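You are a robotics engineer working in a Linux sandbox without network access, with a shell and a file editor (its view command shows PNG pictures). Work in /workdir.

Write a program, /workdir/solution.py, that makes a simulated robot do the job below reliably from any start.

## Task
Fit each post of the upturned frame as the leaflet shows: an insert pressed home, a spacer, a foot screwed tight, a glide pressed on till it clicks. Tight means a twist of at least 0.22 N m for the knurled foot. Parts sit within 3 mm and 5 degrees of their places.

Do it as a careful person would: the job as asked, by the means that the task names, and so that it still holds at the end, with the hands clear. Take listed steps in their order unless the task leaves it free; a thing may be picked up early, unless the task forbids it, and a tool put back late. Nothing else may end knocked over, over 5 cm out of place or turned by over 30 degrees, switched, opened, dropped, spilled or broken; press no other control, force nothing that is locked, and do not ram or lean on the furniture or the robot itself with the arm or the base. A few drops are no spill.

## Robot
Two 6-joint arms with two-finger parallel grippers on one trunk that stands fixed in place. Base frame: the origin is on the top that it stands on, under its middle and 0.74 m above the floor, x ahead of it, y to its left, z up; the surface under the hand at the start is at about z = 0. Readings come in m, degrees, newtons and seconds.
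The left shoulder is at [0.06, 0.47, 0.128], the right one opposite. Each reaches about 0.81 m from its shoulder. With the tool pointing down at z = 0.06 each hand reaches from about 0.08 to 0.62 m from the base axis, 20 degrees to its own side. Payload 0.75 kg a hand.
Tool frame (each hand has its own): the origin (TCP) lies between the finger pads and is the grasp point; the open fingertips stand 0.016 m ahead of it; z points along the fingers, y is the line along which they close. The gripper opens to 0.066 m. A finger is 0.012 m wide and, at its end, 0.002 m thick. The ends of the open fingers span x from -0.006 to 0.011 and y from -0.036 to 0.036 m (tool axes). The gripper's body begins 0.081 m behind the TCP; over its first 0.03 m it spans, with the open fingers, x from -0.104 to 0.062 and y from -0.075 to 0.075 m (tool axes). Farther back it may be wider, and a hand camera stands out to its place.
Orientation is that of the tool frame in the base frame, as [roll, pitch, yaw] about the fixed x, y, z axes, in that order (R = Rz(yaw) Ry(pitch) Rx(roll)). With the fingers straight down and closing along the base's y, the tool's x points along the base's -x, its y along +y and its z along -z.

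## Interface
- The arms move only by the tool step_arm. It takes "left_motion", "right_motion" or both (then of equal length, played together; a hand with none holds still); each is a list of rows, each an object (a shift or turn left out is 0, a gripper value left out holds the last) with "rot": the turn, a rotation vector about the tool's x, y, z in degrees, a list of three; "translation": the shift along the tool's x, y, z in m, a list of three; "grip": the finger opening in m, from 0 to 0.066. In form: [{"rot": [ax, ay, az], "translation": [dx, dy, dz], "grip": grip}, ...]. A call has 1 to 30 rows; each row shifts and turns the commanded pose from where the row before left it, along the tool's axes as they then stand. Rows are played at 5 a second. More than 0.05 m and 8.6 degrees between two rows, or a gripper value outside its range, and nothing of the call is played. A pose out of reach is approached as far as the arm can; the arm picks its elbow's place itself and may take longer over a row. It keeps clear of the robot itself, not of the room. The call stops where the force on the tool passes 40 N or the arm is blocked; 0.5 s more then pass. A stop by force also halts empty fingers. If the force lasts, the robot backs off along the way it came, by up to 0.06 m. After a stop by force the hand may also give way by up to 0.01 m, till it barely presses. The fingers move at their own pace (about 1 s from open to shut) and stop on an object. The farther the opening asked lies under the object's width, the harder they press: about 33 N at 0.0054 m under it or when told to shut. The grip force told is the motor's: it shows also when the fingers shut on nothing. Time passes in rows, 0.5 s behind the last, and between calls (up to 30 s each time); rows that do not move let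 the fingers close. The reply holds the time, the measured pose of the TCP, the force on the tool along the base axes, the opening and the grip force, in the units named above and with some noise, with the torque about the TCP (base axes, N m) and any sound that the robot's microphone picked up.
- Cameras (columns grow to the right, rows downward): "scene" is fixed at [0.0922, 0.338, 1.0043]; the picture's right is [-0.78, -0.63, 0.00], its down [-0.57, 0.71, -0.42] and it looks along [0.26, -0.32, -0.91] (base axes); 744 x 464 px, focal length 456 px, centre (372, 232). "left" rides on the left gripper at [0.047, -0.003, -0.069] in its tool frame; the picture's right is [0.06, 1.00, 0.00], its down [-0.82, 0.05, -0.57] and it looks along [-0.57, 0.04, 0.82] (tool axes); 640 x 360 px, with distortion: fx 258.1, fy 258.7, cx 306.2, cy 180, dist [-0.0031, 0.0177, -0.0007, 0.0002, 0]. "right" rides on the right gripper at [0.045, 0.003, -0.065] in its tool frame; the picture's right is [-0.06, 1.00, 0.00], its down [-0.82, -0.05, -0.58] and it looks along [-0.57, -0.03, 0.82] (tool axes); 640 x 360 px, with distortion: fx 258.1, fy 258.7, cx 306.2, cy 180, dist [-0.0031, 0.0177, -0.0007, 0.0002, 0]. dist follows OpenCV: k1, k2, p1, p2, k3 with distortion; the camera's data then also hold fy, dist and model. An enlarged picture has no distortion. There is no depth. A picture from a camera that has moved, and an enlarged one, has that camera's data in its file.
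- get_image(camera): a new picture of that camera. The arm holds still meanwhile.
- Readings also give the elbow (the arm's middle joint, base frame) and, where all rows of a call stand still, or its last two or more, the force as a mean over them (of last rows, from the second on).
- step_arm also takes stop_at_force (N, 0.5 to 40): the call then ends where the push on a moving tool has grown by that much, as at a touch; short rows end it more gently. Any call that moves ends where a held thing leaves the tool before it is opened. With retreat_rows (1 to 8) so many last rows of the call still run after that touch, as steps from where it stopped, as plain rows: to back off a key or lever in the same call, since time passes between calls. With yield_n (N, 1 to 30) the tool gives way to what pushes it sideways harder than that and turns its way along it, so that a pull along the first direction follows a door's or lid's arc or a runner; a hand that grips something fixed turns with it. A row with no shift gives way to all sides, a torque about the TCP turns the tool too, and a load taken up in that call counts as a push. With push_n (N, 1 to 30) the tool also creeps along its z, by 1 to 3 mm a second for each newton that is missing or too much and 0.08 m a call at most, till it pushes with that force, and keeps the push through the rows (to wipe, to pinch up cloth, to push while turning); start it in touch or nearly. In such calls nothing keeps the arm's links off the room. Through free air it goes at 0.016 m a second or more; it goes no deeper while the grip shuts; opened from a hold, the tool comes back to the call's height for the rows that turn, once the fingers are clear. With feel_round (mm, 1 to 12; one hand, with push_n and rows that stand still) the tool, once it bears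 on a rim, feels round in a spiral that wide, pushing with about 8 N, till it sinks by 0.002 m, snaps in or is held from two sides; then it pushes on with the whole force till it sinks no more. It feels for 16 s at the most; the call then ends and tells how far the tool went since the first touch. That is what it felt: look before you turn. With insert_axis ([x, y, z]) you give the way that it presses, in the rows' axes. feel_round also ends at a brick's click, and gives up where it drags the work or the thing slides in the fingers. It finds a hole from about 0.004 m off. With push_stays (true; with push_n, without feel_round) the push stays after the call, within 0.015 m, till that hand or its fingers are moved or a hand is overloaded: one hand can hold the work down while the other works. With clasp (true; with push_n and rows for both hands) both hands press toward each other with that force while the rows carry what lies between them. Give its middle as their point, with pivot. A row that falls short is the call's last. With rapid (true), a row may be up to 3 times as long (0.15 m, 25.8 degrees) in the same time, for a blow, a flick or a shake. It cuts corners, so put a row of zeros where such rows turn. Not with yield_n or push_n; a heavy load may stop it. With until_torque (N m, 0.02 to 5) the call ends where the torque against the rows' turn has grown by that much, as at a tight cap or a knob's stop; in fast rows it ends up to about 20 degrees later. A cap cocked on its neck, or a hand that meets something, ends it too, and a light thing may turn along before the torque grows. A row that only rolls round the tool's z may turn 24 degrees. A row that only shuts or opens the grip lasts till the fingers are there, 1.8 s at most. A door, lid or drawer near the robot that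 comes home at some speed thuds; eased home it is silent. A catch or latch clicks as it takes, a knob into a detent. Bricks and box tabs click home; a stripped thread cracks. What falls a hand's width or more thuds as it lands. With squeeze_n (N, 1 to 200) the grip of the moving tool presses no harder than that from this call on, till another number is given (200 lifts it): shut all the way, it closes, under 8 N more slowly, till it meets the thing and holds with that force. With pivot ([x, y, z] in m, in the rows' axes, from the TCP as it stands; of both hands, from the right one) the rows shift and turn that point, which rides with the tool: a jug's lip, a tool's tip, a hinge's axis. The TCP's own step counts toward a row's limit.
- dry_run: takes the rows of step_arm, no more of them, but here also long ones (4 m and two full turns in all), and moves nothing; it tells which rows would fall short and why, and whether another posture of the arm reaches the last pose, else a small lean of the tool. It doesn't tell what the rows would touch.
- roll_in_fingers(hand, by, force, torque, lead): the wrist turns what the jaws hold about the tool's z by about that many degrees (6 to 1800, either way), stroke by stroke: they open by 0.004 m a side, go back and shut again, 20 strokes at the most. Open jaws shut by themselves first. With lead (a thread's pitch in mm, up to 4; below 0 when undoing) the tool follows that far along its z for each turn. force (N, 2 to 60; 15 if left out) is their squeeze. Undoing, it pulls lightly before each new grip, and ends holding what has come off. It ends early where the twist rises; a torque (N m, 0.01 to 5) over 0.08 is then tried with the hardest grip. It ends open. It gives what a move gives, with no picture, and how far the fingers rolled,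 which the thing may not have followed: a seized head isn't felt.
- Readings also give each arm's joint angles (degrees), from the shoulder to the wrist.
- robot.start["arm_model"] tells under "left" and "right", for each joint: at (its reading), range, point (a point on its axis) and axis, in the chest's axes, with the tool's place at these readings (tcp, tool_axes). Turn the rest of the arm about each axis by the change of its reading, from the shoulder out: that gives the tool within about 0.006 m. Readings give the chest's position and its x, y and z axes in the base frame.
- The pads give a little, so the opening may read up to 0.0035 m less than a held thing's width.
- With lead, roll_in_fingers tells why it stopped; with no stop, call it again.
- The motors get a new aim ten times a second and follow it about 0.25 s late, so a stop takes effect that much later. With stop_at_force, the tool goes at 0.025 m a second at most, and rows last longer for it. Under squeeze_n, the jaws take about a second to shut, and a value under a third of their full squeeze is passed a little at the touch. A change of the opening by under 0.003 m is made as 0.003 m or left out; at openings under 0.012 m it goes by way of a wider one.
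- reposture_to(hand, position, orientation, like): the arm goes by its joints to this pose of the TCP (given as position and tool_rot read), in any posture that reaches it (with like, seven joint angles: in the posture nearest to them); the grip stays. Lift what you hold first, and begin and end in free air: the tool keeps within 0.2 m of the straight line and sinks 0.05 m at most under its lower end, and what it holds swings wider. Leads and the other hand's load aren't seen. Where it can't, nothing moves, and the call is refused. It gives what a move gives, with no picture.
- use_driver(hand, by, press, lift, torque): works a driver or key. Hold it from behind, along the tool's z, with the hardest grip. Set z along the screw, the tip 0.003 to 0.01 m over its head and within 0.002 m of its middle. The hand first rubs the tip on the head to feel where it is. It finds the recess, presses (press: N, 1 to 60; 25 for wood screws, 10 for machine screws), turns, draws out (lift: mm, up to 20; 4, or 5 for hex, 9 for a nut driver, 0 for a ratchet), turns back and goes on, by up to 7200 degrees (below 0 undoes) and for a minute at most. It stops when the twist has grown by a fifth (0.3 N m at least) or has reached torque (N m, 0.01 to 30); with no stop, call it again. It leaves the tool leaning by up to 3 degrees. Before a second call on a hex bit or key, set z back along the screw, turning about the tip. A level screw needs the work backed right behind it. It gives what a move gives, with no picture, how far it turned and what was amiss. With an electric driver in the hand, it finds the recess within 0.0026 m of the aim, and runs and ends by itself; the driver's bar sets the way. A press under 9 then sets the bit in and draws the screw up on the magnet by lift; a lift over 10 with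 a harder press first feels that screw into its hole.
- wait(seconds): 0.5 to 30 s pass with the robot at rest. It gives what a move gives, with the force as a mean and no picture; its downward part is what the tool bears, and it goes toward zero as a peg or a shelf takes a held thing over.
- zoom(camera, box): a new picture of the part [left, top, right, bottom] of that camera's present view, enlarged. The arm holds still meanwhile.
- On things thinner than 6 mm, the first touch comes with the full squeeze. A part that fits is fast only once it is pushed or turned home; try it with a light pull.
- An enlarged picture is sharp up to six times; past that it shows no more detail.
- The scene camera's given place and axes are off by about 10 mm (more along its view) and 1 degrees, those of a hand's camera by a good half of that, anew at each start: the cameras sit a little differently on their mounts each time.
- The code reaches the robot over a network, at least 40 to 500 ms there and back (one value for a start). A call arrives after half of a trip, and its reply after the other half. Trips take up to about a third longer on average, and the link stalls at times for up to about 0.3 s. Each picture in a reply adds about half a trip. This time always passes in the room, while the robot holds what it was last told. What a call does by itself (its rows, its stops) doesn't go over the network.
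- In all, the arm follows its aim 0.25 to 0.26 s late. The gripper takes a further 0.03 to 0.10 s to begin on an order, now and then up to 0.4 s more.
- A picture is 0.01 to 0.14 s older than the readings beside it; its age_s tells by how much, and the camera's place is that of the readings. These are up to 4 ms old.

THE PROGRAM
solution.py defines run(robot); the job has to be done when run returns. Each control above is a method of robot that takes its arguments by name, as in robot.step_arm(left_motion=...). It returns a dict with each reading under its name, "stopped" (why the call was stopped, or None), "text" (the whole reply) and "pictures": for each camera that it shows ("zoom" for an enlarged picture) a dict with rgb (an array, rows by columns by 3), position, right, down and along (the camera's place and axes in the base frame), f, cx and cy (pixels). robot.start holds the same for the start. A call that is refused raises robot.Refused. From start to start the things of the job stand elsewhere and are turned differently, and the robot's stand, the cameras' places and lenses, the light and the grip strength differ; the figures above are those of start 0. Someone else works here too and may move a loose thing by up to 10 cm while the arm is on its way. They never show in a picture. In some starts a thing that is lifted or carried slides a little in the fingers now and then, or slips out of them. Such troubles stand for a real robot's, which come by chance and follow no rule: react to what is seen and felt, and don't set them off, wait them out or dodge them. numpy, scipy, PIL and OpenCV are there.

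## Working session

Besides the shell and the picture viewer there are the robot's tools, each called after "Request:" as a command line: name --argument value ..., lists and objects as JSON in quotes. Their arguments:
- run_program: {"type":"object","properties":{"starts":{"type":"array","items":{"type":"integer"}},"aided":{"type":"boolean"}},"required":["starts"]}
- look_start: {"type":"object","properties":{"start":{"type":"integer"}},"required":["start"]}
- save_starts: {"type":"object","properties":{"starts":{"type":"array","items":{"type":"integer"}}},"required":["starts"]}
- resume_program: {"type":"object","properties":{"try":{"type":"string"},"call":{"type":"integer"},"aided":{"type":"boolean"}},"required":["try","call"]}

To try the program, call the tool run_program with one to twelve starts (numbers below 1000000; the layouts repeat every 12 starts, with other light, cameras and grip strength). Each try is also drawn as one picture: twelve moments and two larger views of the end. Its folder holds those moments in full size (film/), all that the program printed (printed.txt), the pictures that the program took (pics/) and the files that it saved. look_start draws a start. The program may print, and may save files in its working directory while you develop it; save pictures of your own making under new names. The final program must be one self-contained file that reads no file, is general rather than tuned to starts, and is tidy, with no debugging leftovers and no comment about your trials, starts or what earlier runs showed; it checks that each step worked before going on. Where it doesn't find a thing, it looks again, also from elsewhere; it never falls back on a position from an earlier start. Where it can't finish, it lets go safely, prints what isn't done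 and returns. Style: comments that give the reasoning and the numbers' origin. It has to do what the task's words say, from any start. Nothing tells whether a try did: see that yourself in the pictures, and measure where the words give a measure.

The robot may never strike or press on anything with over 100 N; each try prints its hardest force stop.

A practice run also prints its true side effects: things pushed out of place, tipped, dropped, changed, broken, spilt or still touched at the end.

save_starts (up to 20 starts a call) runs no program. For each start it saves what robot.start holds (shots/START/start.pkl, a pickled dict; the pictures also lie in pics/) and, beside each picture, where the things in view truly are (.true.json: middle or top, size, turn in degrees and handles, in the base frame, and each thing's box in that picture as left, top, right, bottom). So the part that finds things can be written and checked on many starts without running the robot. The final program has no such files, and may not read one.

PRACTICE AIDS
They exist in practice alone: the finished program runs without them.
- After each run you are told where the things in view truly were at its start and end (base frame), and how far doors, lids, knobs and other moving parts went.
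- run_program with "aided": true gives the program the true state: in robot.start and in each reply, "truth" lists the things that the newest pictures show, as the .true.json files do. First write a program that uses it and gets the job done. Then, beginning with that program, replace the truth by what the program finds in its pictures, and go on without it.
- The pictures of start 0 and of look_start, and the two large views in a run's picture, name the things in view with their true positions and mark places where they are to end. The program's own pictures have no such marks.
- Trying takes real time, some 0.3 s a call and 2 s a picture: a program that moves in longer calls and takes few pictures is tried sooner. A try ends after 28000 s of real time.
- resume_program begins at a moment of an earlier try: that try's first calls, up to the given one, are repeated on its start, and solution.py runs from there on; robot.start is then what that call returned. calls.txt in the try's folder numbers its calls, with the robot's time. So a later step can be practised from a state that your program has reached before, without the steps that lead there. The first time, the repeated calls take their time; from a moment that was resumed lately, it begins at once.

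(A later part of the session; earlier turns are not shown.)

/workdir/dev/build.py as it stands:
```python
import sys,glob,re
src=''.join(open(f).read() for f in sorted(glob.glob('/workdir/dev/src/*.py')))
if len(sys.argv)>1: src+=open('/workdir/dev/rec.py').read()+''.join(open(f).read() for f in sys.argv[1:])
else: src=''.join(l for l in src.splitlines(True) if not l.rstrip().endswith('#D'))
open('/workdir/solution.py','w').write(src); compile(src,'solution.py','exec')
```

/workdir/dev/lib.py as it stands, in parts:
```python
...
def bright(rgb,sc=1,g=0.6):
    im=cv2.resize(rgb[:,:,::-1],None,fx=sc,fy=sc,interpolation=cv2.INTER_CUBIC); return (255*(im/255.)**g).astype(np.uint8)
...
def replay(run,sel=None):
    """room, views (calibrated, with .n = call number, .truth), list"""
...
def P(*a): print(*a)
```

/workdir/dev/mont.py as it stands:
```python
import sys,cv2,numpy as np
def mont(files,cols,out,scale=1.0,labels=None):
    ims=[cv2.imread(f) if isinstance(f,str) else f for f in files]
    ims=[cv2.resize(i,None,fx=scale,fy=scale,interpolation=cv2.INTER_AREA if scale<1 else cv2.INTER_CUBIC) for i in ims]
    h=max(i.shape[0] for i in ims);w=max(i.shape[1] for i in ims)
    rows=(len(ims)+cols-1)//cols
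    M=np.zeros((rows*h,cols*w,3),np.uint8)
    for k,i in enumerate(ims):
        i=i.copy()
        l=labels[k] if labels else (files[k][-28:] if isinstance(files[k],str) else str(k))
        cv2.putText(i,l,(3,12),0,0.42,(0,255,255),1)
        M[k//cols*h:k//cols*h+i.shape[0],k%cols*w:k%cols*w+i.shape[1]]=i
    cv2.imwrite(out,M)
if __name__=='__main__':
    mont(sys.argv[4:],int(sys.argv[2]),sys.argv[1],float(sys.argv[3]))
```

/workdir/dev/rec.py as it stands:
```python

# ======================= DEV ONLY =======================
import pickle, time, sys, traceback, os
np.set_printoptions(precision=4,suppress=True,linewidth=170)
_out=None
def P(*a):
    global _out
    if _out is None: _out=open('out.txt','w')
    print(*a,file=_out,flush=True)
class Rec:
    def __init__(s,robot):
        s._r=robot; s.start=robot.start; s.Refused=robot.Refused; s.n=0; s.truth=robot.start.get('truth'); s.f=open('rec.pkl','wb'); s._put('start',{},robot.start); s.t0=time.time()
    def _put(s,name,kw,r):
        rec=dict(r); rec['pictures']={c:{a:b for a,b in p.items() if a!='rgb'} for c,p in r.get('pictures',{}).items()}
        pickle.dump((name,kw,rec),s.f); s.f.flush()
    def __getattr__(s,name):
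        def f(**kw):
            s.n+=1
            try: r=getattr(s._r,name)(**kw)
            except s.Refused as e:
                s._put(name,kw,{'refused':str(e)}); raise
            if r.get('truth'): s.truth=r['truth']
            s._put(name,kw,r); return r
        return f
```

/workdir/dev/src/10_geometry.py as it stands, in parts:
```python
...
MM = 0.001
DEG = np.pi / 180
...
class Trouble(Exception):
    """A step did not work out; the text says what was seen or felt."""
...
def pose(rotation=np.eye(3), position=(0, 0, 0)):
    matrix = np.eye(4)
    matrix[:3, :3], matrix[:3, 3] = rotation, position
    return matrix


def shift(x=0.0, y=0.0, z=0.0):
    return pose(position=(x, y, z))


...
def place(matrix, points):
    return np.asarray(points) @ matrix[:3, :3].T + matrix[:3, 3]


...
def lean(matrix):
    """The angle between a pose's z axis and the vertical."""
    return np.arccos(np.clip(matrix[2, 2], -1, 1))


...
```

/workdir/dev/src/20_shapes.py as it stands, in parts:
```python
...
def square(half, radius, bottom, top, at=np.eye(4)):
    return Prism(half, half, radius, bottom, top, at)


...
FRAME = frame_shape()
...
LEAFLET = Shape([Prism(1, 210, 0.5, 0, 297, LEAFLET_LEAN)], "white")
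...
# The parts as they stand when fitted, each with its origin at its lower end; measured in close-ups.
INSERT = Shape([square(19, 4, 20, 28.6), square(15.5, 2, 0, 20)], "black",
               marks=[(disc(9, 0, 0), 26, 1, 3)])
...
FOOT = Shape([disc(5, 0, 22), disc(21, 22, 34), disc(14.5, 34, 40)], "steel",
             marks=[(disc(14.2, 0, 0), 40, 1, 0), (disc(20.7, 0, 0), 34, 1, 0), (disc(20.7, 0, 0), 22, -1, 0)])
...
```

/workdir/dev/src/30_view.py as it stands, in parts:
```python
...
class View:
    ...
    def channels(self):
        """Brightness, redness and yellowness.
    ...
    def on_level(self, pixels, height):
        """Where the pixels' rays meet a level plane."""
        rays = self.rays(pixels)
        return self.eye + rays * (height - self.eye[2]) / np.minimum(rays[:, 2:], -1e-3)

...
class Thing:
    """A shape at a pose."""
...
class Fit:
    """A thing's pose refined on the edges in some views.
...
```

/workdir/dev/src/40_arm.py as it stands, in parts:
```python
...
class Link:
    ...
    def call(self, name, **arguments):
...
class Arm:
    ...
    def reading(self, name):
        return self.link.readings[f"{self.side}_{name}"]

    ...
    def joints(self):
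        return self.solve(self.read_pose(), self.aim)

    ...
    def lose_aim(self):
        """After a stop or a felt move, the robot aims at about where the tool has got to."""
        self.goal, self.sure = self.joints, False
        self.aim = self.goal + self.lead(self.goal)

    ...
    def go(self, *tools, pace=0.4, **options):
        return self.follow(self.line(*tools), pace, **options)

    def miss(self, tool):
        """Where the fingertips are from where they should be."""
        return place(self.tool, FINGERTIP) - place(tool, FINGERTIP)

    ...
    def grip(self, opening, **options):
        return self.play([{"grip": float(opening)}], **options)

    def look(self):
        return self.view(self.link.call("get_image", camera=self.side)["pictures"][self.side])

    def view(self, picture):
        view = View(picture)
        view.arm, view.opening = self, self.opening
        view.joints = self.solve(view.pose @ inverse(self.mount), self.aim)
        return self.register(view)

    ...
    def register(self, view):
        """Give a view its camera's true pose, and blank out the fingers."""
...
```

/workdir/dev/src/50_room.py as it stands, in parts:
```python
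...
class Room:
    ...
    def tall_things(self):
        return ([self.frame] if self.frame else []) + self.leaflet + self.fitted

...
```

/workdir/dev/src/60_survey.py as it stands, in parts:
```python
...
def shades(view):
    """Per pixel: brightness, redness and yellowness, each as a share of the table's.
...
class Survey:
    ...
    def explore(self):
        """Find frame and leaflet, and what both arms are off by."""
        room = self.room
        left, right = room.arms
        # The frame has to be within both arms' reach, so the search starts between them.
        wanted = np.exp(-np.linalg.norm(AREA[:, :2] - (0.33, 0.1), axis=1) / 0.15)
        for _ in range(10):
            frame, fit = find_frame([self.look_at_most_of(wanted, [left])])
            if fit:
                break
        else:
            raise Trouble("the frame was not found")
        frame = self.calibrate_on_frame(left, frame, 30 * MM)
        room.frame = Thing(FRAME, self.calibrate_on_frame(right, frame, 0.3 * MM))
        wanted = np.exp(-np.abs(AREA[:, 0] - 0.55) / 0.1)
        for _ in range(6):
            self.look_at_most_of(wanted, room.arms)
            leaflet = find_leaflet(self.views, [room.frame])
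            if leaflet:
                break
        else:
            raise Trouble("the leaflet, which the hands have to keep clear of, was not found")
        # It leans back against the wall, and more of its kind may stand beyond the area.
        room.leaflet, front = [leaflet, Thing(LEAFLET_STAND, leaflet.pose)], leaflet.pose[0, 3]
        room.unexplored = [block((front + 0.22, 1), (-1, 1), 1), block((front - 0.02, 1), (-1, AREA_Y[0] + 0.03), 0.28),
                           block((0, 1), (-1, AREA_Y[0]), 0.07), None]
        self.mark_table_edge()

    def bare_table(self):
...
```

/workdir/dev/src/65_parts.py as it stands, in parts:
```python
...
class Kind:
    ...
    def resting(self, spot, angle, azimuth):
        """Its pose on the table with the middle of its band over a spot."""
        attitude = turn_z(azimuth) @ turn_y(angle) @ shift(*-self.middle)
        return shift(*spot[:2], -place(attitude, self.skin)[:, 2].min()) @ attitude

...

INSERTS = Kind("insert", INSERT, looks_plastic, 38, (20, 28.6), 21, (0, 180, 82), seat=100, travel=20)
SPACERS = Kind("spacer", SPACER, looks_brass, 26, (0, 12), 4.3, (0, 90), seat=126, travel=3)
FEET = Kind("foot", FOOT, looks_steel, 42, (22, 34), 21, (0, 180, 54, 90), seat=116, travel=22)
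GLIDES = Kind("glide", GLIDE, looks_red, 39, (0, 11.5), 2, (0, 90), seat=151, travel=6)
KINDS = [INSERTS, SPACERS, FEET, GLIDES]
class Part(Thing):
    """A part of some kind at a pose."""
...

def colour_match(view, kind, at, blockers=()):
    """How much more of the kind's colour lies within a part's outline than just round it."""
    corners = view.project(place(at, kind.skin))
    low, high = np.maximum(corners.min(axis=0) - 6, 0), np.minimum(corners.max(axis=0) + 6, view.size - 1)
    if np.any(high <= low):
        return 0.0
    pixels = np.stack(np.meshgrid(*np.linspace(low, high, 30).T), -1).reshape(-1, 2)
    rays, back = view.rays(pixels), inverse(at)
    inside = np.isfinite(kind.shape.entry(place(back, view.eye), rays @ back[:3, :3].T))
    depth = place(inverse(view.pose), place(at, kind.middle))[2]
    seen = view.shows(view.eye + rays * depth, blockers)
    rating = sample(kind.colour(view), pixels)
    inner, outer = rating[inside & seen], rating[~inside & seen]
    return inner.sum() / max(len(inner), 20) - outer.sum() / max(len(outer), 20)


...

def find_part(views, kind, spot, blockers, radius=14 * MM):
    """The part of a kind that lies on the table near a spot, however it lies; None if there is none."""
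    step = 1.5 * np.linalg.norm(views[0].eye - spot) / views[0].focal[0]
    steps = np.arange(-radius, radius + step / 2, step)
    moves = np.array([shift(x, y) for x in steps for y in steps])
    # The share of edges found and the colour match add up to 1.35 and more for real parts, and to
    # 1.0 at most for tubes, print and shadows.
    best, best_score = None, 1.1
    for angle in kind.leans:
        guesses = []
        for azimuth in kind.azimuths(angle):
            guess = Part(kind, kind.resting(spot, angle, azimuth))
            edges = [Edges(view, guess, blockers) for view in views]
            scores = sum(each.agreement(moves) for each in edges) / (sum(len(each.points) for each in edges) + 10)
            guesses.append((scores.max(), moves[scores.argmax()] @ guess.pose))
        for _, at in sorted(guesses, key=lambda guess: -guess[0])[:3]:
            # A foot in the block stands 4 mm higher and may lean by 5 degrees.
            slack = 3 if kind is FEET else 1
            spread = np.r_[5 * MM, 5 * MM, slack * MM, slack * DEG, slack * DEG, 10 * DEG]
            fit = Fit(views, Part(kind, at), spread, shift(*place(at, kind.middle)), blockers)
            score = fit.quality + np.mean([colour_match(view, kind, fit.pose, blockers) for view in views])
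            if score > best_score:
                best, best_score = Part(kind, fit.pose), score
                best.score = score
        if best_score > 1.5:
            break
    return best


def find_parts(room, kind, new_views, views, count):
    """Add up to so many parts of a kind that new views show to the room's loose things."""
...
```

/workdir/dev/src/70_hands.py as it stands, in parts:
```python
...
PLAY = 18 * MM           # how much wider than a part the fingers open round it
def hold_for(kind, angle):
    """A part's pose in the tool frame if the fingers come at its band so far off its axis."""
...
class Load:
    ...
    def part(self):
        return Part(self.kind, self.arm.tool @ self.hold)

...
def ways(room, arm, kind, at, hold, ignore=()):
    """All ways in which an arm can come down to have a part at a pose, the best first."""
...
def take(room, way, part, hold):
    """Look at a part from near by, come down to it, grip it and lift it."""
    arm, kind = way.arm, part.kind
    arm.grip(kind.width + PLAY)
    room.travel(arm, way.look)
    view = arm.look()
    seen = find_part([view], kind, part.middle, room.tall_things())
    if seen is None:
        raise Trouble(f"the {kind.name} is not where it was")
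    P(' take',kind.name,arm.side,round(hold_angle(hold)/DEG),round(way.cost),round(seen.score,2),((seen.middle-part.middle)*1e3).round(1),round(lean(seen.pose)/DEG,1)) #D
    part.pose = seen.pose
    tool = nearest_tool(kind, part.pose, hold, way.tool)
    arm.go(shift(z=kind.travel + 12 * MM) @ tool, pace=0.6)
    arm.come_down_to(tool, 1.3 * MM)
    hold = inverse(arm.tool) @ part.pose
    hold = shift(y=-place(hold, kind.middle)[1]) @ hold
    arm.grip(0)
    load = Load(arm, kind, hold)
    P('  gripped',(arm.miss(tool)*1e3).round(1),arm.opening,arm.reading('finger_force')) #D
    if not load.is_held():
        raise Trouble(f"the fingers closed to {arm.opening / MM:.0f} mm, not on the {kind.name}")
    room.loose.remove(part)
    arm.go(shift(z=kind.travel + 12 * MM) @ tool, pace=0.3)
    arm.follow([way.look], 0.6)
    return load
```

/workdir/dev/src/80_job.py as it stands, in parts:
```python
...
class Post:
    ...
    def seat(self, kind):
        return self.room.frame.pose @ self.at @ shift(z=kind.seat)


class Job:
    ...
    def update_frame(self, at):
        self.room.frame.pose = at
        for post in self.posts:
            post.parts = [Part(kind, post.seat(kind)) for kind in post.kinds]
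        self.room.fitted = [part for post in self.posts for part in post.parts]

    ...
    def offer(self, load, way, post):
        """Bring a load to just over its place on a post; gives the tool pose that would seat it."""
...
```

```bash
cd /workdir && cat runs/010_start1/out.txt | cut -c1-420; ls runs/010_start1 runs/010_start1/pics | head -60; tail -5 runs/010_start1/calls.txt
```

```text
51 survey 22 ['i', 'i', 'i', 'i', 's', 's', 's', 's', 'f', 'f', 'f', 'f', 'g', 'g', 'g'] [array([-0. , -0.2,  0.1, -0.5, -0. , -0.3, -0. ,  0. , -0.2,  0.4, -0.1, -1.7,  0.5, -0.2, -0.3]), array([ 0.4,  0.3, -0.4, -0.7,  0.1, -0.6, -0.7, -0.4,  0.5,  0.2,  0. , -0.2, -1. ,  0.5,  0.1])]
 take insert left 0 1 1.74 [ 0.5 -1.2  0.5] 0.1
  gripped [-0.  -0.1  0.3] 0.0372 32.9
  load 0.76 129 [-0.7  0.5  1.3 -0.   0.8  0.9]
  post 0.81 189 [-0.3 -0.3  0.4 -0.1 -0.2 -0.1]
  offered 7 [ 0.1  0.6 22.7]
   down 68 [0.7 0.2 1.1] [-0.5, 1.2, 7.5] 
   push 69 [ 1.1 -0.2  0.7] [-1.8, 2.1, 14.3] 
   push 70 [ 1.2 -0.  -0.8] [-6.0, 6.2, 26.6] heard: snap
   open 71 [ 0.7 -0.6 -0.6] [-0.1, 0.5, 0.6] 
  post 0.9 305 [-0.2 -0.3  0.5 -0.1 -0.1 -0. ]
  truth [('frame', [0.231, 0.169, 0.06], 0, 52.0), ('insert', [0.248, 0.314, 0.115], 0, 142.0)]
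 take insert left 0 1 1.76 [-0.8 -0.4  0.7] 0.1
  gripped [-0.9  0.9 -3.3] 0.0372 33.2
  load 0.76 132 [-1.4  0.5  1.9  0.2  2.1  0.7]
  post 0.85 223 [ 0.3  1.1 -1.1 -0.1 -0.3  0.1]
  offered 6 [ 0.9  0.1 22.5]
   down 91 [0.8 0.4 0.7] [-1.0, 0.6, 5.2] 
   push 92 [0.9 0.3 0.3] [-1.1, 3.8, 16.2] 
   push 93 [ 0.8 -0.1 -0.6] [-2.6, 7.2, 26.3] heard: snap
   open 94 [ 0.6 -0.1 -0.7] [0.2, -0.3, -0.5] 
  post 0.86 334 [-0.1 -0.1 -1.2 -0.1 -0.2  0. ]
  truth [('frame', [0.231, 0.169, 0.06], 0, 52.0), ('insert', [0.095, 0.116, 0.115], 0, 52.0)]
 take insert left 0 15 1.76 [ 1.6 -0.1  0.2] 0.2
  gripped [-0.8 -0.1 -1.1] 0.0372 33.0
  load 0.83 129 [0.7 0.5 2.1 0.1 0.7 0.4]
  post 0.69 146 [-0.5  0.5 -0.4 -0.1 -0.1 -0.1]
  offered 6 [-0.1 -0.  22. ]
   down 113 [ 0.3 -0.   3.7] [0.6, -2.1, 2.0] 
   push 114 [ 0.7 -0.4 -0.3] [0.0, 1.0, 16.3] 
   push 115 [ 1.4 -0.7 -1.8] [-2.7, 7.8, 26.5] heard: snap
   open 116 [ 1.1 -1.2 -1.8] [1.0, -2.1, 0.3] 
  post 0.7 178 [-0.3 -0.2 -0.8  0.1 -0.2  0.1]
  truth [('frame', [0.231, 0.169, 0.06], 0, 52.0), ('insert', [0.213, 0.024, 0.115], 0, 142.0)]
Traceback (most recent call last):
  File "solution.py", line 1523, in run
    load=take(room,w,p,hold); n=robot.n
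  File "solution.py", line 1393, in take
    raise Trouble(f"the {kind.name} is not where it was")
<run_path>.Trouble: the insert is not where it was

end 123 223.6946952342987 32.782411998
runs/010_start1:
calls.txt
film
film.png
out.txt
pics
printed.txt
rec.pkl
solution.py
state.pkl

runs/010_start1/pics:
000_left.json
000_left.png
000_right.json
000_right.png
000_scene.json
000_scene.png
006_left.json
006_left.png
009_left.json
009_left.png
012_left.json
012_left.png
015_left.json
015_left.png
017_left.json
017_left.png
022_left.json
022_left.png
025_left.json
025_left.png
027_left.json
027_left.png
030_left.json
030_left.png
034_left.json
034_left.png
039_right.json
039_right.png
041_right.json
041_right.png
044_right.json
044_right.png
046_right.json
046_right.png
049_right.json
049_right.png
051_right.json
051_right.png
054_right.json
054_right.png
057_right.json
057_right.png
059_right.json
059_right.png
062_right.json
062_right.png
064_right.json
064_right.png
119 261.2 s get_image
120 262.4 s step_arm
121 263.3 s reposture_to
122 269.5 s step_arm
123 269.6 s get_image
```

```bash
cd /workdir && cat runs/010_start5/out.txt | cut -c1-330 | head -90
```

```text
50 survey 21 ['i', 'i', 'i', 'i', 's', 's', 's', 's', 'f', 'f', 'f', 'f', 'g', 'g', 'g', 'g'] [array([ 0. , -0.1,  0.1,  0.6,  0. , -0.1,  0. , -0. , -0.1,  0.5, -0.8, -1.2,  0.1,  0.3,  0.2]), array([ 0.2,  0.2, -0.1,  0.5, -0.9,  2.2, -0.3, -0.7,  0.3,  0.6,  0.2,  1.3, -0.3, -0.3,  0.1])]
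 take insert left 0 0 1.79 [-0.1 -1.6  0. ] 0.2
  gripped [-0.2 -0.5 -0.3] 0.0372 28.2
  load 0.84 135 [-0.8 -1.   0.1  0.2  0.7 -0.5]
  post 0.85 292 [ 0.2  0.6 -0.9 -0.  -0.2  0.1]
  offered 7 [ 0.   0.2 22.4]
   down 68 [-0.1  0.6  1.9] [-2.8, 4.3, 12.3] 
   push 69 [-0.1  0.7  1.9] [-3.3, 5.2, 16.0] 
   push 70 [-0.1  0.8  1.1] [-6.1, 8.5, 25.0] heard: snap
   open 71 [0.  0.6 1.2] [0.8, -0.4, -0.8] 
  post 0.83 452 [-0.3 -0.3  1.4 -0.1 -0.1  0. ]
  truth [('frame', [0.332, 0.12, 0.06], 0, -90.0), ('insert', [0.256, 0.245, 0.115], 0, 90.0)]
 take insert left 0 3 1.78 [-0.2 -0.9  1.4] 0.2
  gripped [-0.3  0.3  0.3] 0.0372 28.0
  load 0.98 133 [ 1.1 -1.  -0.1 -0.  -0.6 -0.4]
  post 0.91 137 [ 0.3  0.5 -1.6 -0.2 -0.1 -0. ]
  offered 7 [ 0.6  0.3 21.4]
   down 92 [-0.8  0.5  1.9] [1.4, -3.4, 3.3] 
   push 93 [-0.8  0.4  1.5] [-0.6, 2.1, 15.1] 
   push 94 [-0.6  0.1  0.3] [-3.5, 8.2, 25.4] heard: snap
   open 95 [-0.8  0.2  0.4] [-0.8, 0.6, 0.0] 
  post 0.83 204 [-1.5  0.4 -0.1 -0.4  0.1  0.2]
  truth [('frame', [0.332, 0.12, 0.06], 0, -90.0), ('insert', [0.257, -0.005, 0.115], 0, -90.0)]
 take insert left 20 7 1.69 [-1.2 -0.2 -0.3] 0.2
  gripped [-0.9 -0.8 -0.6] 0.0372 28.0
  load 0.8 147 [ 0.1 -1.  -1.8 -0.   0.4 -0.1]
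  post 0.97 108 [ 0.1 -0.1 -0.   0.1 -0.  -0.4]
  offered 7 [ 0.1 -0.6 21.9]
   down 115 [ 0.1 -0.5 19.6] [1.8, 0.8, 11.3] 
   feel 116 [-1.1  1.9  1.5] [0.2, 1.1, 2.1] stopped in row 5 (left hand): it sank and bears again, or is held from two sides; the commanded pose is now the measured one
   push 117 [-1.   1.1  0.6] [-6.0, 9.4, 14.0] 
   push 118 [ 0.3 -0.9  0.8] [-9.5, 14.1, 25.0] 
   open 119 [-0.2 -0.4  1.2] [-1.5, 1.7, 0.1] 
  post 0.93 171 [-1.7 -0.5  1.2 -0.2 -0.3 -0.3]
  truth [('frame', [0.332, 0.119, 0.06], 0, -90.0), ('insert', [0.407, -0.006, 0.116], 0, 0.0)]
 take insert left 20 17 1.71 [ 0.6  0.5 -0.7] 0.5
  gripped [ 1.1  1.3 -0.9] 0.0372 27.7
  load 0.81 146 [-0.1 -1.  -2.2  0.1  0.8 -0.4]
  post 1.0 82 [ 0.7  0.8 -0.1  0.   0.1  0.4]
  offered 7 [ 0.3 -0.1 22. ]
   down 139 [-0.2 -0.2  1.8] [-1.4, 1.6, 7.2] 
   push 140 [ 0.1 -0.1  1.4] [-7.0, 3.4, 15.7] 
   push 141 [ 1.4 -0.7  0.8] [-11.4, 6.5, 25.9] 
   open 142 [ 1.4 -0.5  1.4] [1.2, -0.1, -0.2] 
  post 0.98 128 [-0.4 -0.3  2.1  0.2  0.1 -0.5]
  truth [('frame', [0.333, 0.118, 0.06], 0, -90.0), ('insert', [0.409, 0.243, 0.116], 0, 180.0)]
 take spacer left 0 0 1.7 [ 0.4 -0.6 -0.5] 0.5
  gripped [-1.2  0.4 -1.3] 0.0245 28.0
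  load 0.82 74 [-1.3 -0.8 -1.4  0.8  0.7  0. ]
  post 0.78 237 [-0.7 -0.3  0.3  0.   0.2  0.3]
  offered 4 [ 0.4 -0.4  5.4]
   down 159 [ 0.4 -0.4 -0.7] [0.4, 0.8, 6.5] 
   open 160 [ 2.3  1.  -0.2] [0.2, -0.1, 0.6] 
  post 0.81 319 [-0.2 -0.2  0.3  0.   0.2  0. ]
  truth [('frame', [0.333, 0.118, 0.06], 0, -90.0), ('spacer', [0.259, 0.244, 0.132], 0, 33.0), ('insert', [0.258, 0.244, 0.115], 0, 90.0)]
 take spacer left 0 0 1.62 [ 0.2 -0.1 -0.5] 0.5
  gripped [-0.5 -0.5 -1.4] 0.0248 27.9
  load 0.84 75 [-1.2 -1.1 -0.1 -1.4  1.1  0. ]
  post 0.84 211 [ 0.2  0.9 -0.7 -0.6 -0.1 -0. ]
  offered 7 [ 0.4 -0.2  4.3]
   down 179 [ 0.7 -0.6  2.3] [1.2, -2.3, 6.6] 
   feel 180 [-1.5  0.8 -0. ] [0.9, 0.9, 1.6] stopped in row 5 (left hand): it sank and bears again, or is held from two sides; the commanded pose is now the measured one
   open 181 [-4.7 -0.   0.4] [-1.4, 0.0, -0.6] 
  post 0.78 230 [-0.3 -0.   0.2 -0.8  0.1 -0. ]
  truth [('frame', [0.333, 0.118, 0.06], 0, -90.0), ('spacer', [0.257, -0.006, 0.132], 0, 22.0), ('insert', [0.258, -0.006, 0.115], 0, -90.0)]
 take spacer left 20 1 1.65 [ 1.2 -0.3 -1. ] 0.2
  gripped [0.4 0.3 0.7] 0.0248 28.2
  load 0.88 82 [-1.2 -0.8 -0.7  0.4  0.1 -0.4]
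  post 0.98 90 [-0.4 -0.1 -0.7 -0.1 -0.1  0.6]
  offered 9 [-0.5  1.4  3.8]
   down 203 [ 1.1 -0.1  1.3] [2.8, -3.1, 5.9] 
   open 204 [0.3 0.7 1.1] [-1.0, 3.1, -1.3] 
  post 0.94 121 [ 0.3  0.1  1.4  0.1  0.1 -0.4]
  truth [('frame', [0.333, 0.118, 0.06], 0, -90.0), ('spacer', [0.408, -0.006, 0.133], 0, -38.0), ('insert', [0.408, -0.007, 0.116], 0, 0.0)]
 take spacer left 0 13 1.71 [-0.3 -0.6  0. ] 0.0
  gripped [ 1.1  0.4 -1.2] 0.025 28.0
  load 0.78 78 [-0.2 -0.9 -0.9  1.   1.2 -0.1]
  post 0.88 154 [-0.3 -1.6  1.2  0.1  0.1 -0.5]
  offered 7 [ 0.1 -0.4  6.4]
   down 225 [ 0.1 -0.5  2.1] [-0.1, -0.9, 1.3] 
   feel 226 [-5.   2.7 -1.7] [0.9, -0.9, 4.9] stopped in row 5 (left hand): it sank and bears again, or is held from two sides; the commanded pose is now the measured one
   open 227 [-4.6  2.8 -1.6] [-0.2, -0.5, 1.4] 
  post 0.83 165 [1.4 3.3 0.3 0.1 0.3 0.7]
  truth [('frame', [0.331, 0.119, 0.06], 0, -89.0), ('spacer', [0.405, 0.245, 0.133], 0, -120.0), ('insert', [0.405, 0.244, 0.116], 0, -179.0)]
end 230 422.57625126838684 31.889717293
```

```bash
cd /workdir && ls runs/010_start1/pics | tail -8; cd dev && python mont.py a.png 2 1.0 $(ls ../runs/010_start1/pics/*left.png | tail -1) ../runs/010_start1/pics/000_scene.png; ls ../runs/010_start1/film; cat ../runs/010_start1/printed.txt | head -20
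```

```text
127_left.json
127_left.png
135_left.json
135_left.png
147_left.json
147_left.png
152_left.json
152_left.png
00_0s.png
01_18s.png
02_30s.png
03_56s.png
04_78s.png
05_98s.png
06_112s.png
07_148s.png
08_178s.png
09_211s.png
10_240s.png
11_270s.png
```

View /workdir/dev/a.png

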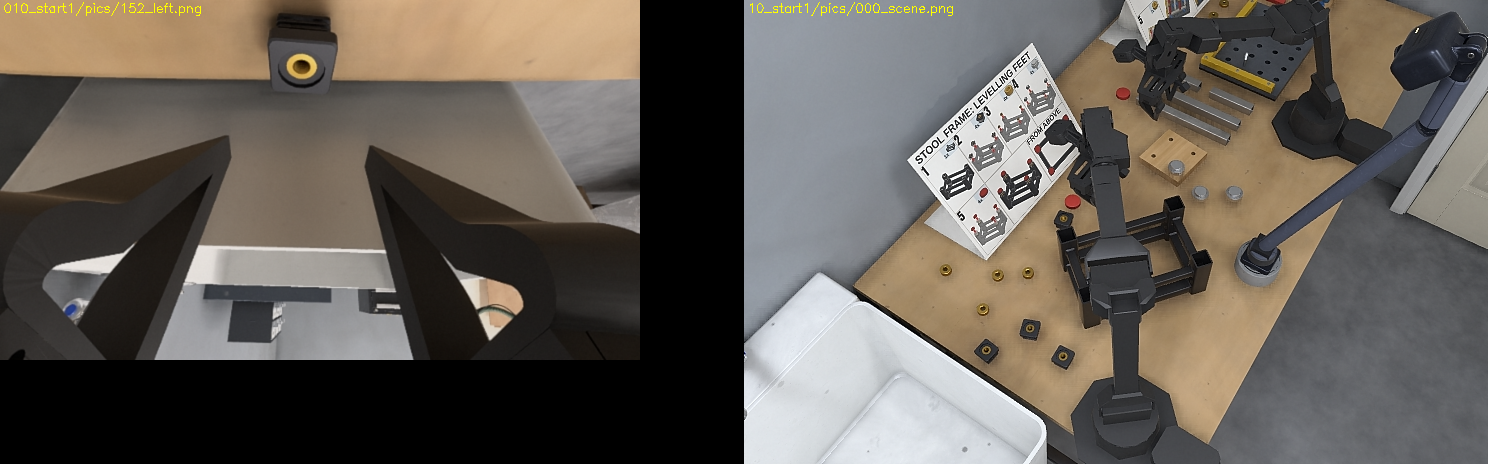

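```bash
cd /workdir/dev && cat > t16.py <<'E'
from lib import *
room,V,L=replay('010_start1',sel=[123])
v=V[0]
brightness = v.channels[..., 0] + 5
colour = v.channels[..., 1:] / brightness[..., None]
for name,(x,y) in dict(table=(150,30),sink=(300,150),sink2=(150,130),ins=(280,80)).items(): print(name,brightness[y,x],colour[y,x],shades(v)[y,x])
spot=v.on_level([[302,66]],0.028)[0]; print(spot)
k=INSERTS
for az in (0,20,40,60,80):
    at=k.resting(spot,0,az*DEG); f=Fit([v],Part(k,at),np.r_[5*MM,5*MM,MM,DEG,DEG,10*DEG],shift(*place(at,k.middle)))
    print(az,f.quality,colour_match(v,k,f.pose),f.pose[:3,3])
print(find_part([v],k,spot,room.tall_things()))
E
python t16.py
```

```text
table 151.57446 [0.2434 0.3954] [0.9654 1.0928 1.1344]
sink 103.35696 [0.1102 0.1792] [0.6583 0.4946 0.5141]
sink2 111.94306 [0.0741 0.1243] [0.713  0.3328 0.3565]
ins 80.23849 [ 0.0264 -0.0139] [ 0.511   0.1183 -0.0398]
[0.382  0.4955 0.028 ]
0 0.7372881355932204 0.24672613 [0.3827 0.4979 0.0006]
20 0.35344827586206895 0.2189191 [0.3827 0.4972 0.0005]
40 0.3728813559322034 0.13875523 [0.3829 0.4968 0.0008]
60 0.3652173913043478 0.18503341 [0.3827 0.4974 0.0004]
80 0.635593220338983 0.24406016 [0.3827 0.4968 0.001 ]
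None
```

```bash
cd /workdir/dev && python - <<'E'
import re
p='src/65_parts.py'; s=open(p).read()
s=s.replace('''def colour_match(view, kind, at, blockers=()):
    """How much more of the kind's colour lies within a part's outline than just round it."""''','''def colour_match(view, kind, at, blockers=(), contrast=1.0):
    """The share of the kind's colour within a part's outline, less `contrast` times that round it."""''')
s=s.replace("return inner.sum() / max(len(inner), 20) - outer.sum() / max(len(outer), 20)","return inner.sum() / max(len(inner), 20) - contrast * outer.sum() / max(len(outer), 20)")
s=s.replace('''def find_part(views, kind, spot, blockers, radius=14 * MM):
    """The part of a kind that lies on the table near a spot, however it lies; None if there is none."""
''','''def find_part(views, kind, spot, blockers, radius=14 * MM, contrast=1.0):
    """The part of a kind that lies on the table near a spot, however it lies; None if there is none."""
''')
s=s.replace("np.mean([colour_match(view, kind, fit.pose, blockers) for view in views])","np.mean([colour_match(view, kind, fit.pose, blockers, contrast) for view in views])")
open(p,'w').write(s)
p='src/70_hands.py'; s=open(p).read()
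s=s.replace("seen = find_part([view], kind, part.middle, room.tall_things())","seen = find_part([view], kind, part.middle, room.tall_things(), contrast=0.2)")
open(p,'w').write(s)
p='src/20_shapes.py'; s=open(p).read()
s=s.replace("square(19, 4, 20, 28.6)","square(19, 4, 20, 29)")
open(p,'w').write(s)
p='src/65_parts.py'; s=open(p).read()
s=s.replace("(20, 28.6)","(20, 29)")
open(p,'w').write(s)
E
cat >> rec.py <<'E'
def extra(r): return r['text'].split('chest axes')[1].split('\n',1)[-1].split(']]')[-1].replace('\n',' ')[:400]
KN={k.name:k for k in KINDS}
def _load(run):
    L=[]
    with open(run+'/rec.pkl','rb') as f:
        while True:
            try: L.append(pickle.load(f))
            except EOFError: break
    import glob
    fs=sorted([f for f in glob.glob(run+'/pics/*.png') if not f.split('/')[-1].startswith('000_')],key=lambda f:int(f.split('/')[-1].split('_')[0])); j=0
    for i,(n,k,r) in enumerate(L):
        for c,p in r.get('pictures',{}).items():
            if i==0: p['file']=f'{run}/pics/000_{c}.png'
            else: p['file']=fs[j]; j+=1
    return L
def _pic(p): return dict(p,rgb=cv2.imread(p['file'])[:,:,::-1].copy())
def CK(job):
    room=job.room; rb=job.arms[0].link.robot
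    with open('ck.pkl','ab') as f:
        pickle.dump(dict(n=rb.n,origin=getattr(job,'origin',os.getcwd()),errors=[a.errors for a in job.arms],frame=room.frame.pose,leaflet=room.leaflet[0].pose,
            loose=[(p.kind.name,p.pose) for p in room.loose],posts=[[k.name for k in p.kinds] for p in job.posts],parked=[a.parked for a in job.arms]),f)
    P('CK',rb.n)
def RESUME(robot,run,n):
    run='/workdir/runs/'+run; ck=None
    with open(run+'/ck.pkl','rb') as f:
        while True:
            try: c=pickle.load(f)
            except EOFError: break
            if c['n']<=n: ck=c
    L=_load(ck['origin']); now=robot.start; robot.n=n
    robot.start=dict(L[0][2]); robot.start['pictures']={c:_pic(p) for c,p in robot.start['pictures'].items()}
    job=Job(robot); job.origin=ck['origin']; room=job.room; link=job.arms[0].link
    for a,e,pk in zip(job.arms,ck['errors'],ck['parked']): a.errors=e; a.calibrated=True; a.register(a.first_view); a.parked=pk
    for i,(nm,k,r) in enumerate(L[:52]):
        if 'left_position' in r: link.readings=r
        if nm=='get_image':
            a=job.arms[k['camera']=='right']; a.aim=np.zeros(6); job.survey.views.append(a.view(_pic(r['pictures'][k['camera']])))
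    link.readings=now if 'left_position' in now else robot.wait(seconds=.5)
    for a in job.arms: a.aim=np.zeros(6); a.lose_aim()
    room.frame=Thing(FRAME,ck['frame']); job.survey.mark_leaflet(Thing(LEAFLET,ck['leaflet']))
    room.loose=[Part(KN[k],at) for k,at in ck['loose']]
    for p,ks in zip(job.posts,ck['posts']): p.kinds=[KN[k] for k in ks]
    job.update_frame(room.frame.pose)
    return job
def tr(robot,post): 
    return [(t['name'].split()[-1],t['centre'],t.get('tilt'),t['yaw']) for t in robot.truth or [] if t['centre'][2]>.05 and ('frame' in t['name'] or np.linalg.norm(np.array(t['centre'][:2])-post.seat(INSERTS)[:2,3])<.04)]
E
python - <<'E'
p='src/60_survey.py'; s=open(p).read()
s=s.replace('''            raise Trouble("the leaflet, which the hands have to keep clear of, was not found")
        # It leans back against the wall, and more of its kind may stand beyond the area.
''','''            raise Trouble("the leaflet, which the hands have to keep clear of, was not found")
        self.mark_leaflet(leaflet)

    def mark_leaflet(self, leaflet):
        """It leans back against the wall, and more of its kind may stand beyond the area."""
        room = self.room
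''')
open(p,'w').write(s)
E
cat > t17.py <<'E'
from lib import *
room,V,L=replay('010_start5',sel=range(51))
room.unexplored=[]
for k in (FEET,GLIDES): find_parts(room,k,V,V,4)
for p in room.loose: print(p.kind.name,p.middle,lean(p.pose)/DEG)
st=pickle.load(open('/workdir/runs/010_start5/state.pkl','rb'))
pickle.dump(dict(st,n=230,origin='/workdir/runs/010_start5',loose=[(p.kind.name,p.pose) for p in room.loose],posts=[['insert','spacer']]*4,parked=[False,True]),open('/workdir/runs/010_start5/ck.pkl','wb'))
E
python t17.py; tail -4 ../runs/010_start5/calls.txt
cat > e9.py <<'E'
def plan(job,kind,post,angs=(0,10,20,30,40)):
    room=job.room
    for ang in angs:
        hold=hold_for(kind,ang*DEG)
        for arm in job.arms:
            w2=ways(room,arm,kind,post.seat(kind),hold,post.parts)
            if not w2: continue
            o=[(w[0].cost,w[0],p) for p in room.loose if p.kind is kind for w in [ways(room,arm,kind,p.pose,hold,[p])] if w]
            if o: _,w,p=min(o,key=lambda x:x[0]); return w,p,hold,w2[0]
def run(robot):
    robot=Rec(robot)
    try:
        job=RESUME(robot,'010_start5',230); room=job.room
        kind=FEET; post=job.posts[0]
        w,p,hold,w2=plan(job,kind,post); arm=w.arm
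        def st(n,r): P('  ',n,robot.n,(arm.miss(tool)*1e3).round(1),arm.reading('ft_force'),arm.reading('torque'),arm.opening,round(arm.joints[5]/DEG),extra(r))
        def T(): arm.look(); P('  truth',tr(robot,post))
        load=take(room,w,p,hold); n=robot.n
        tool=job.offer(load,w2,post); P('  offered',robot.n-n,(arm.miss(tool)*1e3).round(1)); T()
        for z in (16,12,9,6):
            st('down',arm.go(shift(z=z*MM)@tool,pace=.1,stop_at_force=25))
            if arm.miss(tool)[2]>(z+2.5)*MM: break
        T()
        st('open',arm.grip(kind.width+PLAY)); T(); CK(job)
        for i in range(10):
            r=arm.link.call('roll_in_fingers',hand=arm.side,by=360,lead=1.5,force=15,torque=.35); st('roll',r); T()
            if 'rose' in r['text'] or 'tight' in r['text']: break
    except Exception: P(traceback.format_exc())
    P('end',robot.n,time.time()-robot.t0,time.process_time())
E
python build.py e9.py
```

```text
foot [ 0.3297 -0.101   0.0278] 1.517880386000627
foot [ 0.1168 -0.2106  0.0256] 4.222506793809809
foot [0.1399 0.1727 0.0277] 2.391102113874438
foot [ 0.2206 -0.1824  0.03  ] 1.5908681613400504
glide [ 0.4817 -0.1277  0.0057] 0.6032851360017094
glide [ 0.5641 -0.1464  0.0055] 0.7937644554629993
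glide [ 0.5066 -0.2208  0.0054] 0.7788394774359462
glide [ 0.4753 -0.0357  0.0049] 0.6764545415383909
227 440.7 s step_arm
228 441.7 s step_arm
229 442.6 s step_arm
230 442.7 s get_image
```

Request:
resume_program --try "010_start5" --call 230 --aided true

```text
start 5: the program ran to its end; ended at 617 s after 37 calls; force stops 0; side effects: none; picture: runs/011_start5/film.png
truly, at the start (base frame, m): upturned stool frame middle [0.332, 0.12, 0.06], turned -90.0 degrees; brass spacer middle [0.33, 0.371, 0.006], turned -10.0 degrees; brass spacer middle [0.472, 0.087, 0.006], turned -166.0 degrees; brass spacer middle [0.395, 0.38, 0.006], turned 64.0 degrees; brass spacer middle [0.222, 0.435, 0.006], turned 99.0 degrees; push-in insert middle [0.469, 0.427, 0.015], turned 177.0 degrees; knurled foot middle [0.139, 0.172, 0.02], turned -178.0 degrees; rubber glide middle [0.477, -0.131, 0.006], turned 125.0 degrees; push-in insert middle [0.313, 0.47, 0.015], turned -120.0 degrees; knurled foot middle [0.117, -0.21, 0.023], turned 83.0 degrees; rubber glide middle [0.472, -0.04, 0.006], turned 146.0 degrees; push-in insert middle [0.254, 0.346, 0.015], turned 7.0 degrees; knurled foot middle [0.326, -0.103, 0.02], turned -122.0 degrees; rubber glide middle [0.559, -0.151, 0.006], turned 84.0 degrees; push-in insert middle [0.195, 0.27, 0.015], turned -173.0 degrees; knurled foot middle [0.217, -0.183, 0.024], turned -93.0 degrees
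truly, at the end (base frame, m): upturned stool frame middle [0.331, 0.119, 0.06], turned -89.0 degrees; brass spacer middle [0.407, -0.005, 0.133], turned -37.0 degrees; brass spacer middle [0.405, 0.245, 0.133], turned -120.0 degrees; push-in insert middle [0.255, 0.243, 0.115], turned 91.0 degrees; knurled foot middle [0.255, 0.243, 0.14], turned -147.0 degrees; rubber glide middle [0.477, -0.131, 0.006], turned 125.0 degrees; push-in insert middle [0.257, -0.007, 0.115], turned -89.0 degrees; knurled foot middle [0.117, -0.21, 0.023], turned 83.0 degrees; rubber glide middle [0.472, -0.04, 0.006], turned 146.0 degrees; push-in insert middle [0.407, -0.005, 0.116], turned 1.0 degrees; knurled foot middle [0.326, -0.103, 0.02], turned -122.0 degrees; rubber glide middle [0.559, -0.151, 0.006], turned 84.0 degrees; push-in insert middle [0.405, 0.245, 0.116], turned -179.0 degrees; knurled foot middle [0.217, -0.183, 0.024], turned -93.0 degrees; rubber glide middle [0.501, -0.224, 0.006], turned 149.0 degrees; short tube middle [0.285, -0.43, 0.013], turned 0.0 degrees
```

```bash
cd /workdir && cat runs/011_start5/out.txt | cut -c1-520; ls runs/011_start5/pics; tail -3 runs/011_start5/calls.txt
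```

```text
 take foot left 0 0 1.82 [ 0.  -1.  -5.2] 1.5
  gripped [-1.4 -0.1 -0.3] 0.0405 27.8
  load 0.65 155 [ 0.1 -1.  -3.6 -0.5  0.1 -0. ]
  post 0.81 281 [-2.   1.5 -0.   0.   0.1  0.5]
  offered 9 [-0.3 -0.9 24.1]
  truth [('frame', [0.331, 0.119, 0.06], 0, -89.0), ('spacer', [0.256, 0.243, 0.132], 0, 33.0), ('insert', [0.255, 0.243, 0.115], 0, 91.0), ('foot', [0.254, 0.243, 0.162], 1, -147.0)]
   down 251 [-0.3 -0.2 15.8] [0.6, 0.7, 0.1] [0.02, 0.05, -0.01] 0.0405 -4 
   down 252 [-0.3 -0.5 11.3] [0.7, -0.6, -0.1] [0.03, 0.02, -0.02] 0.0405 -4 
   down 253 [ 0.  -0.3  8.2] [1.0, 0.3, 5.9] [0.3, -0.17, 0.01] 0.0405 -4 
   down 254 [ 0.  -0.3  8.2] [-0.2, 1.4, 10.7] [0.39, -0.06, -0.04] 0.0405 -4 
  truth [('frame', [0.331, 0.119, 0.06], 0, -89.0), ('spacer', [0.254, 0.243, 0.132], 0, 33.0), ('insert', [0.255, 0.243, 0.115], 0, 91.0), ('foot', [0.255, 0.243, 0.146], 0, -146.0)]
   open 256 [ 0.3 -0.6  8.2] [0.0, 0.3, 0.5] [-0.01, 0.07, -0.02] 0.0605 -4 
  truth [('frame', [0.331, 0.119, 0.06], 0, -89.0), ('spacer', [0.254, 0.243, 0.132], 0, 33.0), ('insert', [0.255, 0.243, 0.115], 0, 91.0), ('foot', [0.255, 0.243, 0.146], 0, -146.0)]
CK 257
   roll 258 [-4.3  3.7  3.9] [0.9, -0.6, -0.3] [0.0, -0.02, 0.02] 0.0617 -5 fingers rolled: 360.0 strokes: 4
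  truth [('frame', [0.331, 0.119, 0.06], 0, -89.0), ('spacer', [0.254, 0.243, 0.132], 0, 33.0), ('insert', [0.255, 0.243, 0.115], 0, 91.0), ('foot', [0.255, 0.243, 0.145], 0, -144.0)]
   roll 260 [-4.4  3.5  2.6] [-0.5, -0.5, 0.7] [0.02, 0.03, 0.04] 0.0617 -6 fingers rolled: 360.0 strokes: 4
  truth [('frame', [0.331, 0.119, 0.06], 0, -89.0), ('spacer', [0.254, 0.243, 0.132], 0, 24.0), ('insert', [0.255, 0.243, 0.115], 0, 91.0), ('foot', [0.255, 0.243, 0.143], 0, -142.0)]
   roll 262 [-4.3  3.5  0.4] [0.6, -1.1, -0.7] [0.0, -0.03, 0.06] 0.0617 -8 fingers rolled: 360.0 strokes: 4
  truth [('frame', [0.331, 0.119, 0.06], 0, -89.0), ('spacer', [0.254, 0.243, 0.132], 0, 24.0), ('insert', [0.255, 0.243, 0.115], 0, 91.0), ('foot', [0.255, 0.243, 0.142], 0, -139.0)]
   roll 264 [-5.   3.5 -1.2] [0.0, 0.0, -0.1] [-0.05, -0.02, 0.03] 0.062 -9 fingers rolled: 360.0 strokes: 4
  truth [('frame', [0.331, 0.119, 0.06], 0, -89.0), ('spacer', [0.254, 0.243, 0.132], 0, 24.0), ('insert', [0.255, 0.243, 0.115], 0, 91.0), ('foot', [0.255, 0.243, 0.14], 0, -138.0)]
   roll 266 [-3.5  4.4 -1.5] [0.4, -0.9, -0.1] [0.02, 0.02, -0.03] 0.0622 7 fingers rolled: 13.0 strokes: 2 stopped: the twist at the wrist rose to the torque asked for
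  truth [('frame', [0.331, 0.119, 0.06], 0, -89.0), ('spacer', [0.254, 0.243, 0.132], 0, 24.0), ('insert', [0.255, 0.243, 0.115], 0, 91.0), ('foot', [0.255, 0.243, 0.14], 0, -147.0)]
end 267 208.99354457855225 1.797179786
269_left.json
269_left.png
273_left.json
273_left.png
281_left.json
281_left.png
290_left.json
290_left.png
295_left.json
295_left.png
297_left.json
297_left.png
300_left.json
300_left.png
303_left.json
303_left.png
306_left.json
306_left.png
309_left.json
309_left.png
311_left.json
311_left.png
265 602.9 s get_image
266 616.6 s roll_in_fingers
267 616.6 s get_image
```

```bash
cd /workdir/dev
rm NOTES_tmp
python - <<'E'
from lib import *
R='/workdir/runs/011_start5/pics/'
ims=[bright(cv2.imread(R+f'{n}_left.png')[:,:,::-1][0:300,170:450],2,0.8) for n in (269,273,281,295,297,311)]
mont(ims,3,'a.png')
E
```

```text
(no output)
```

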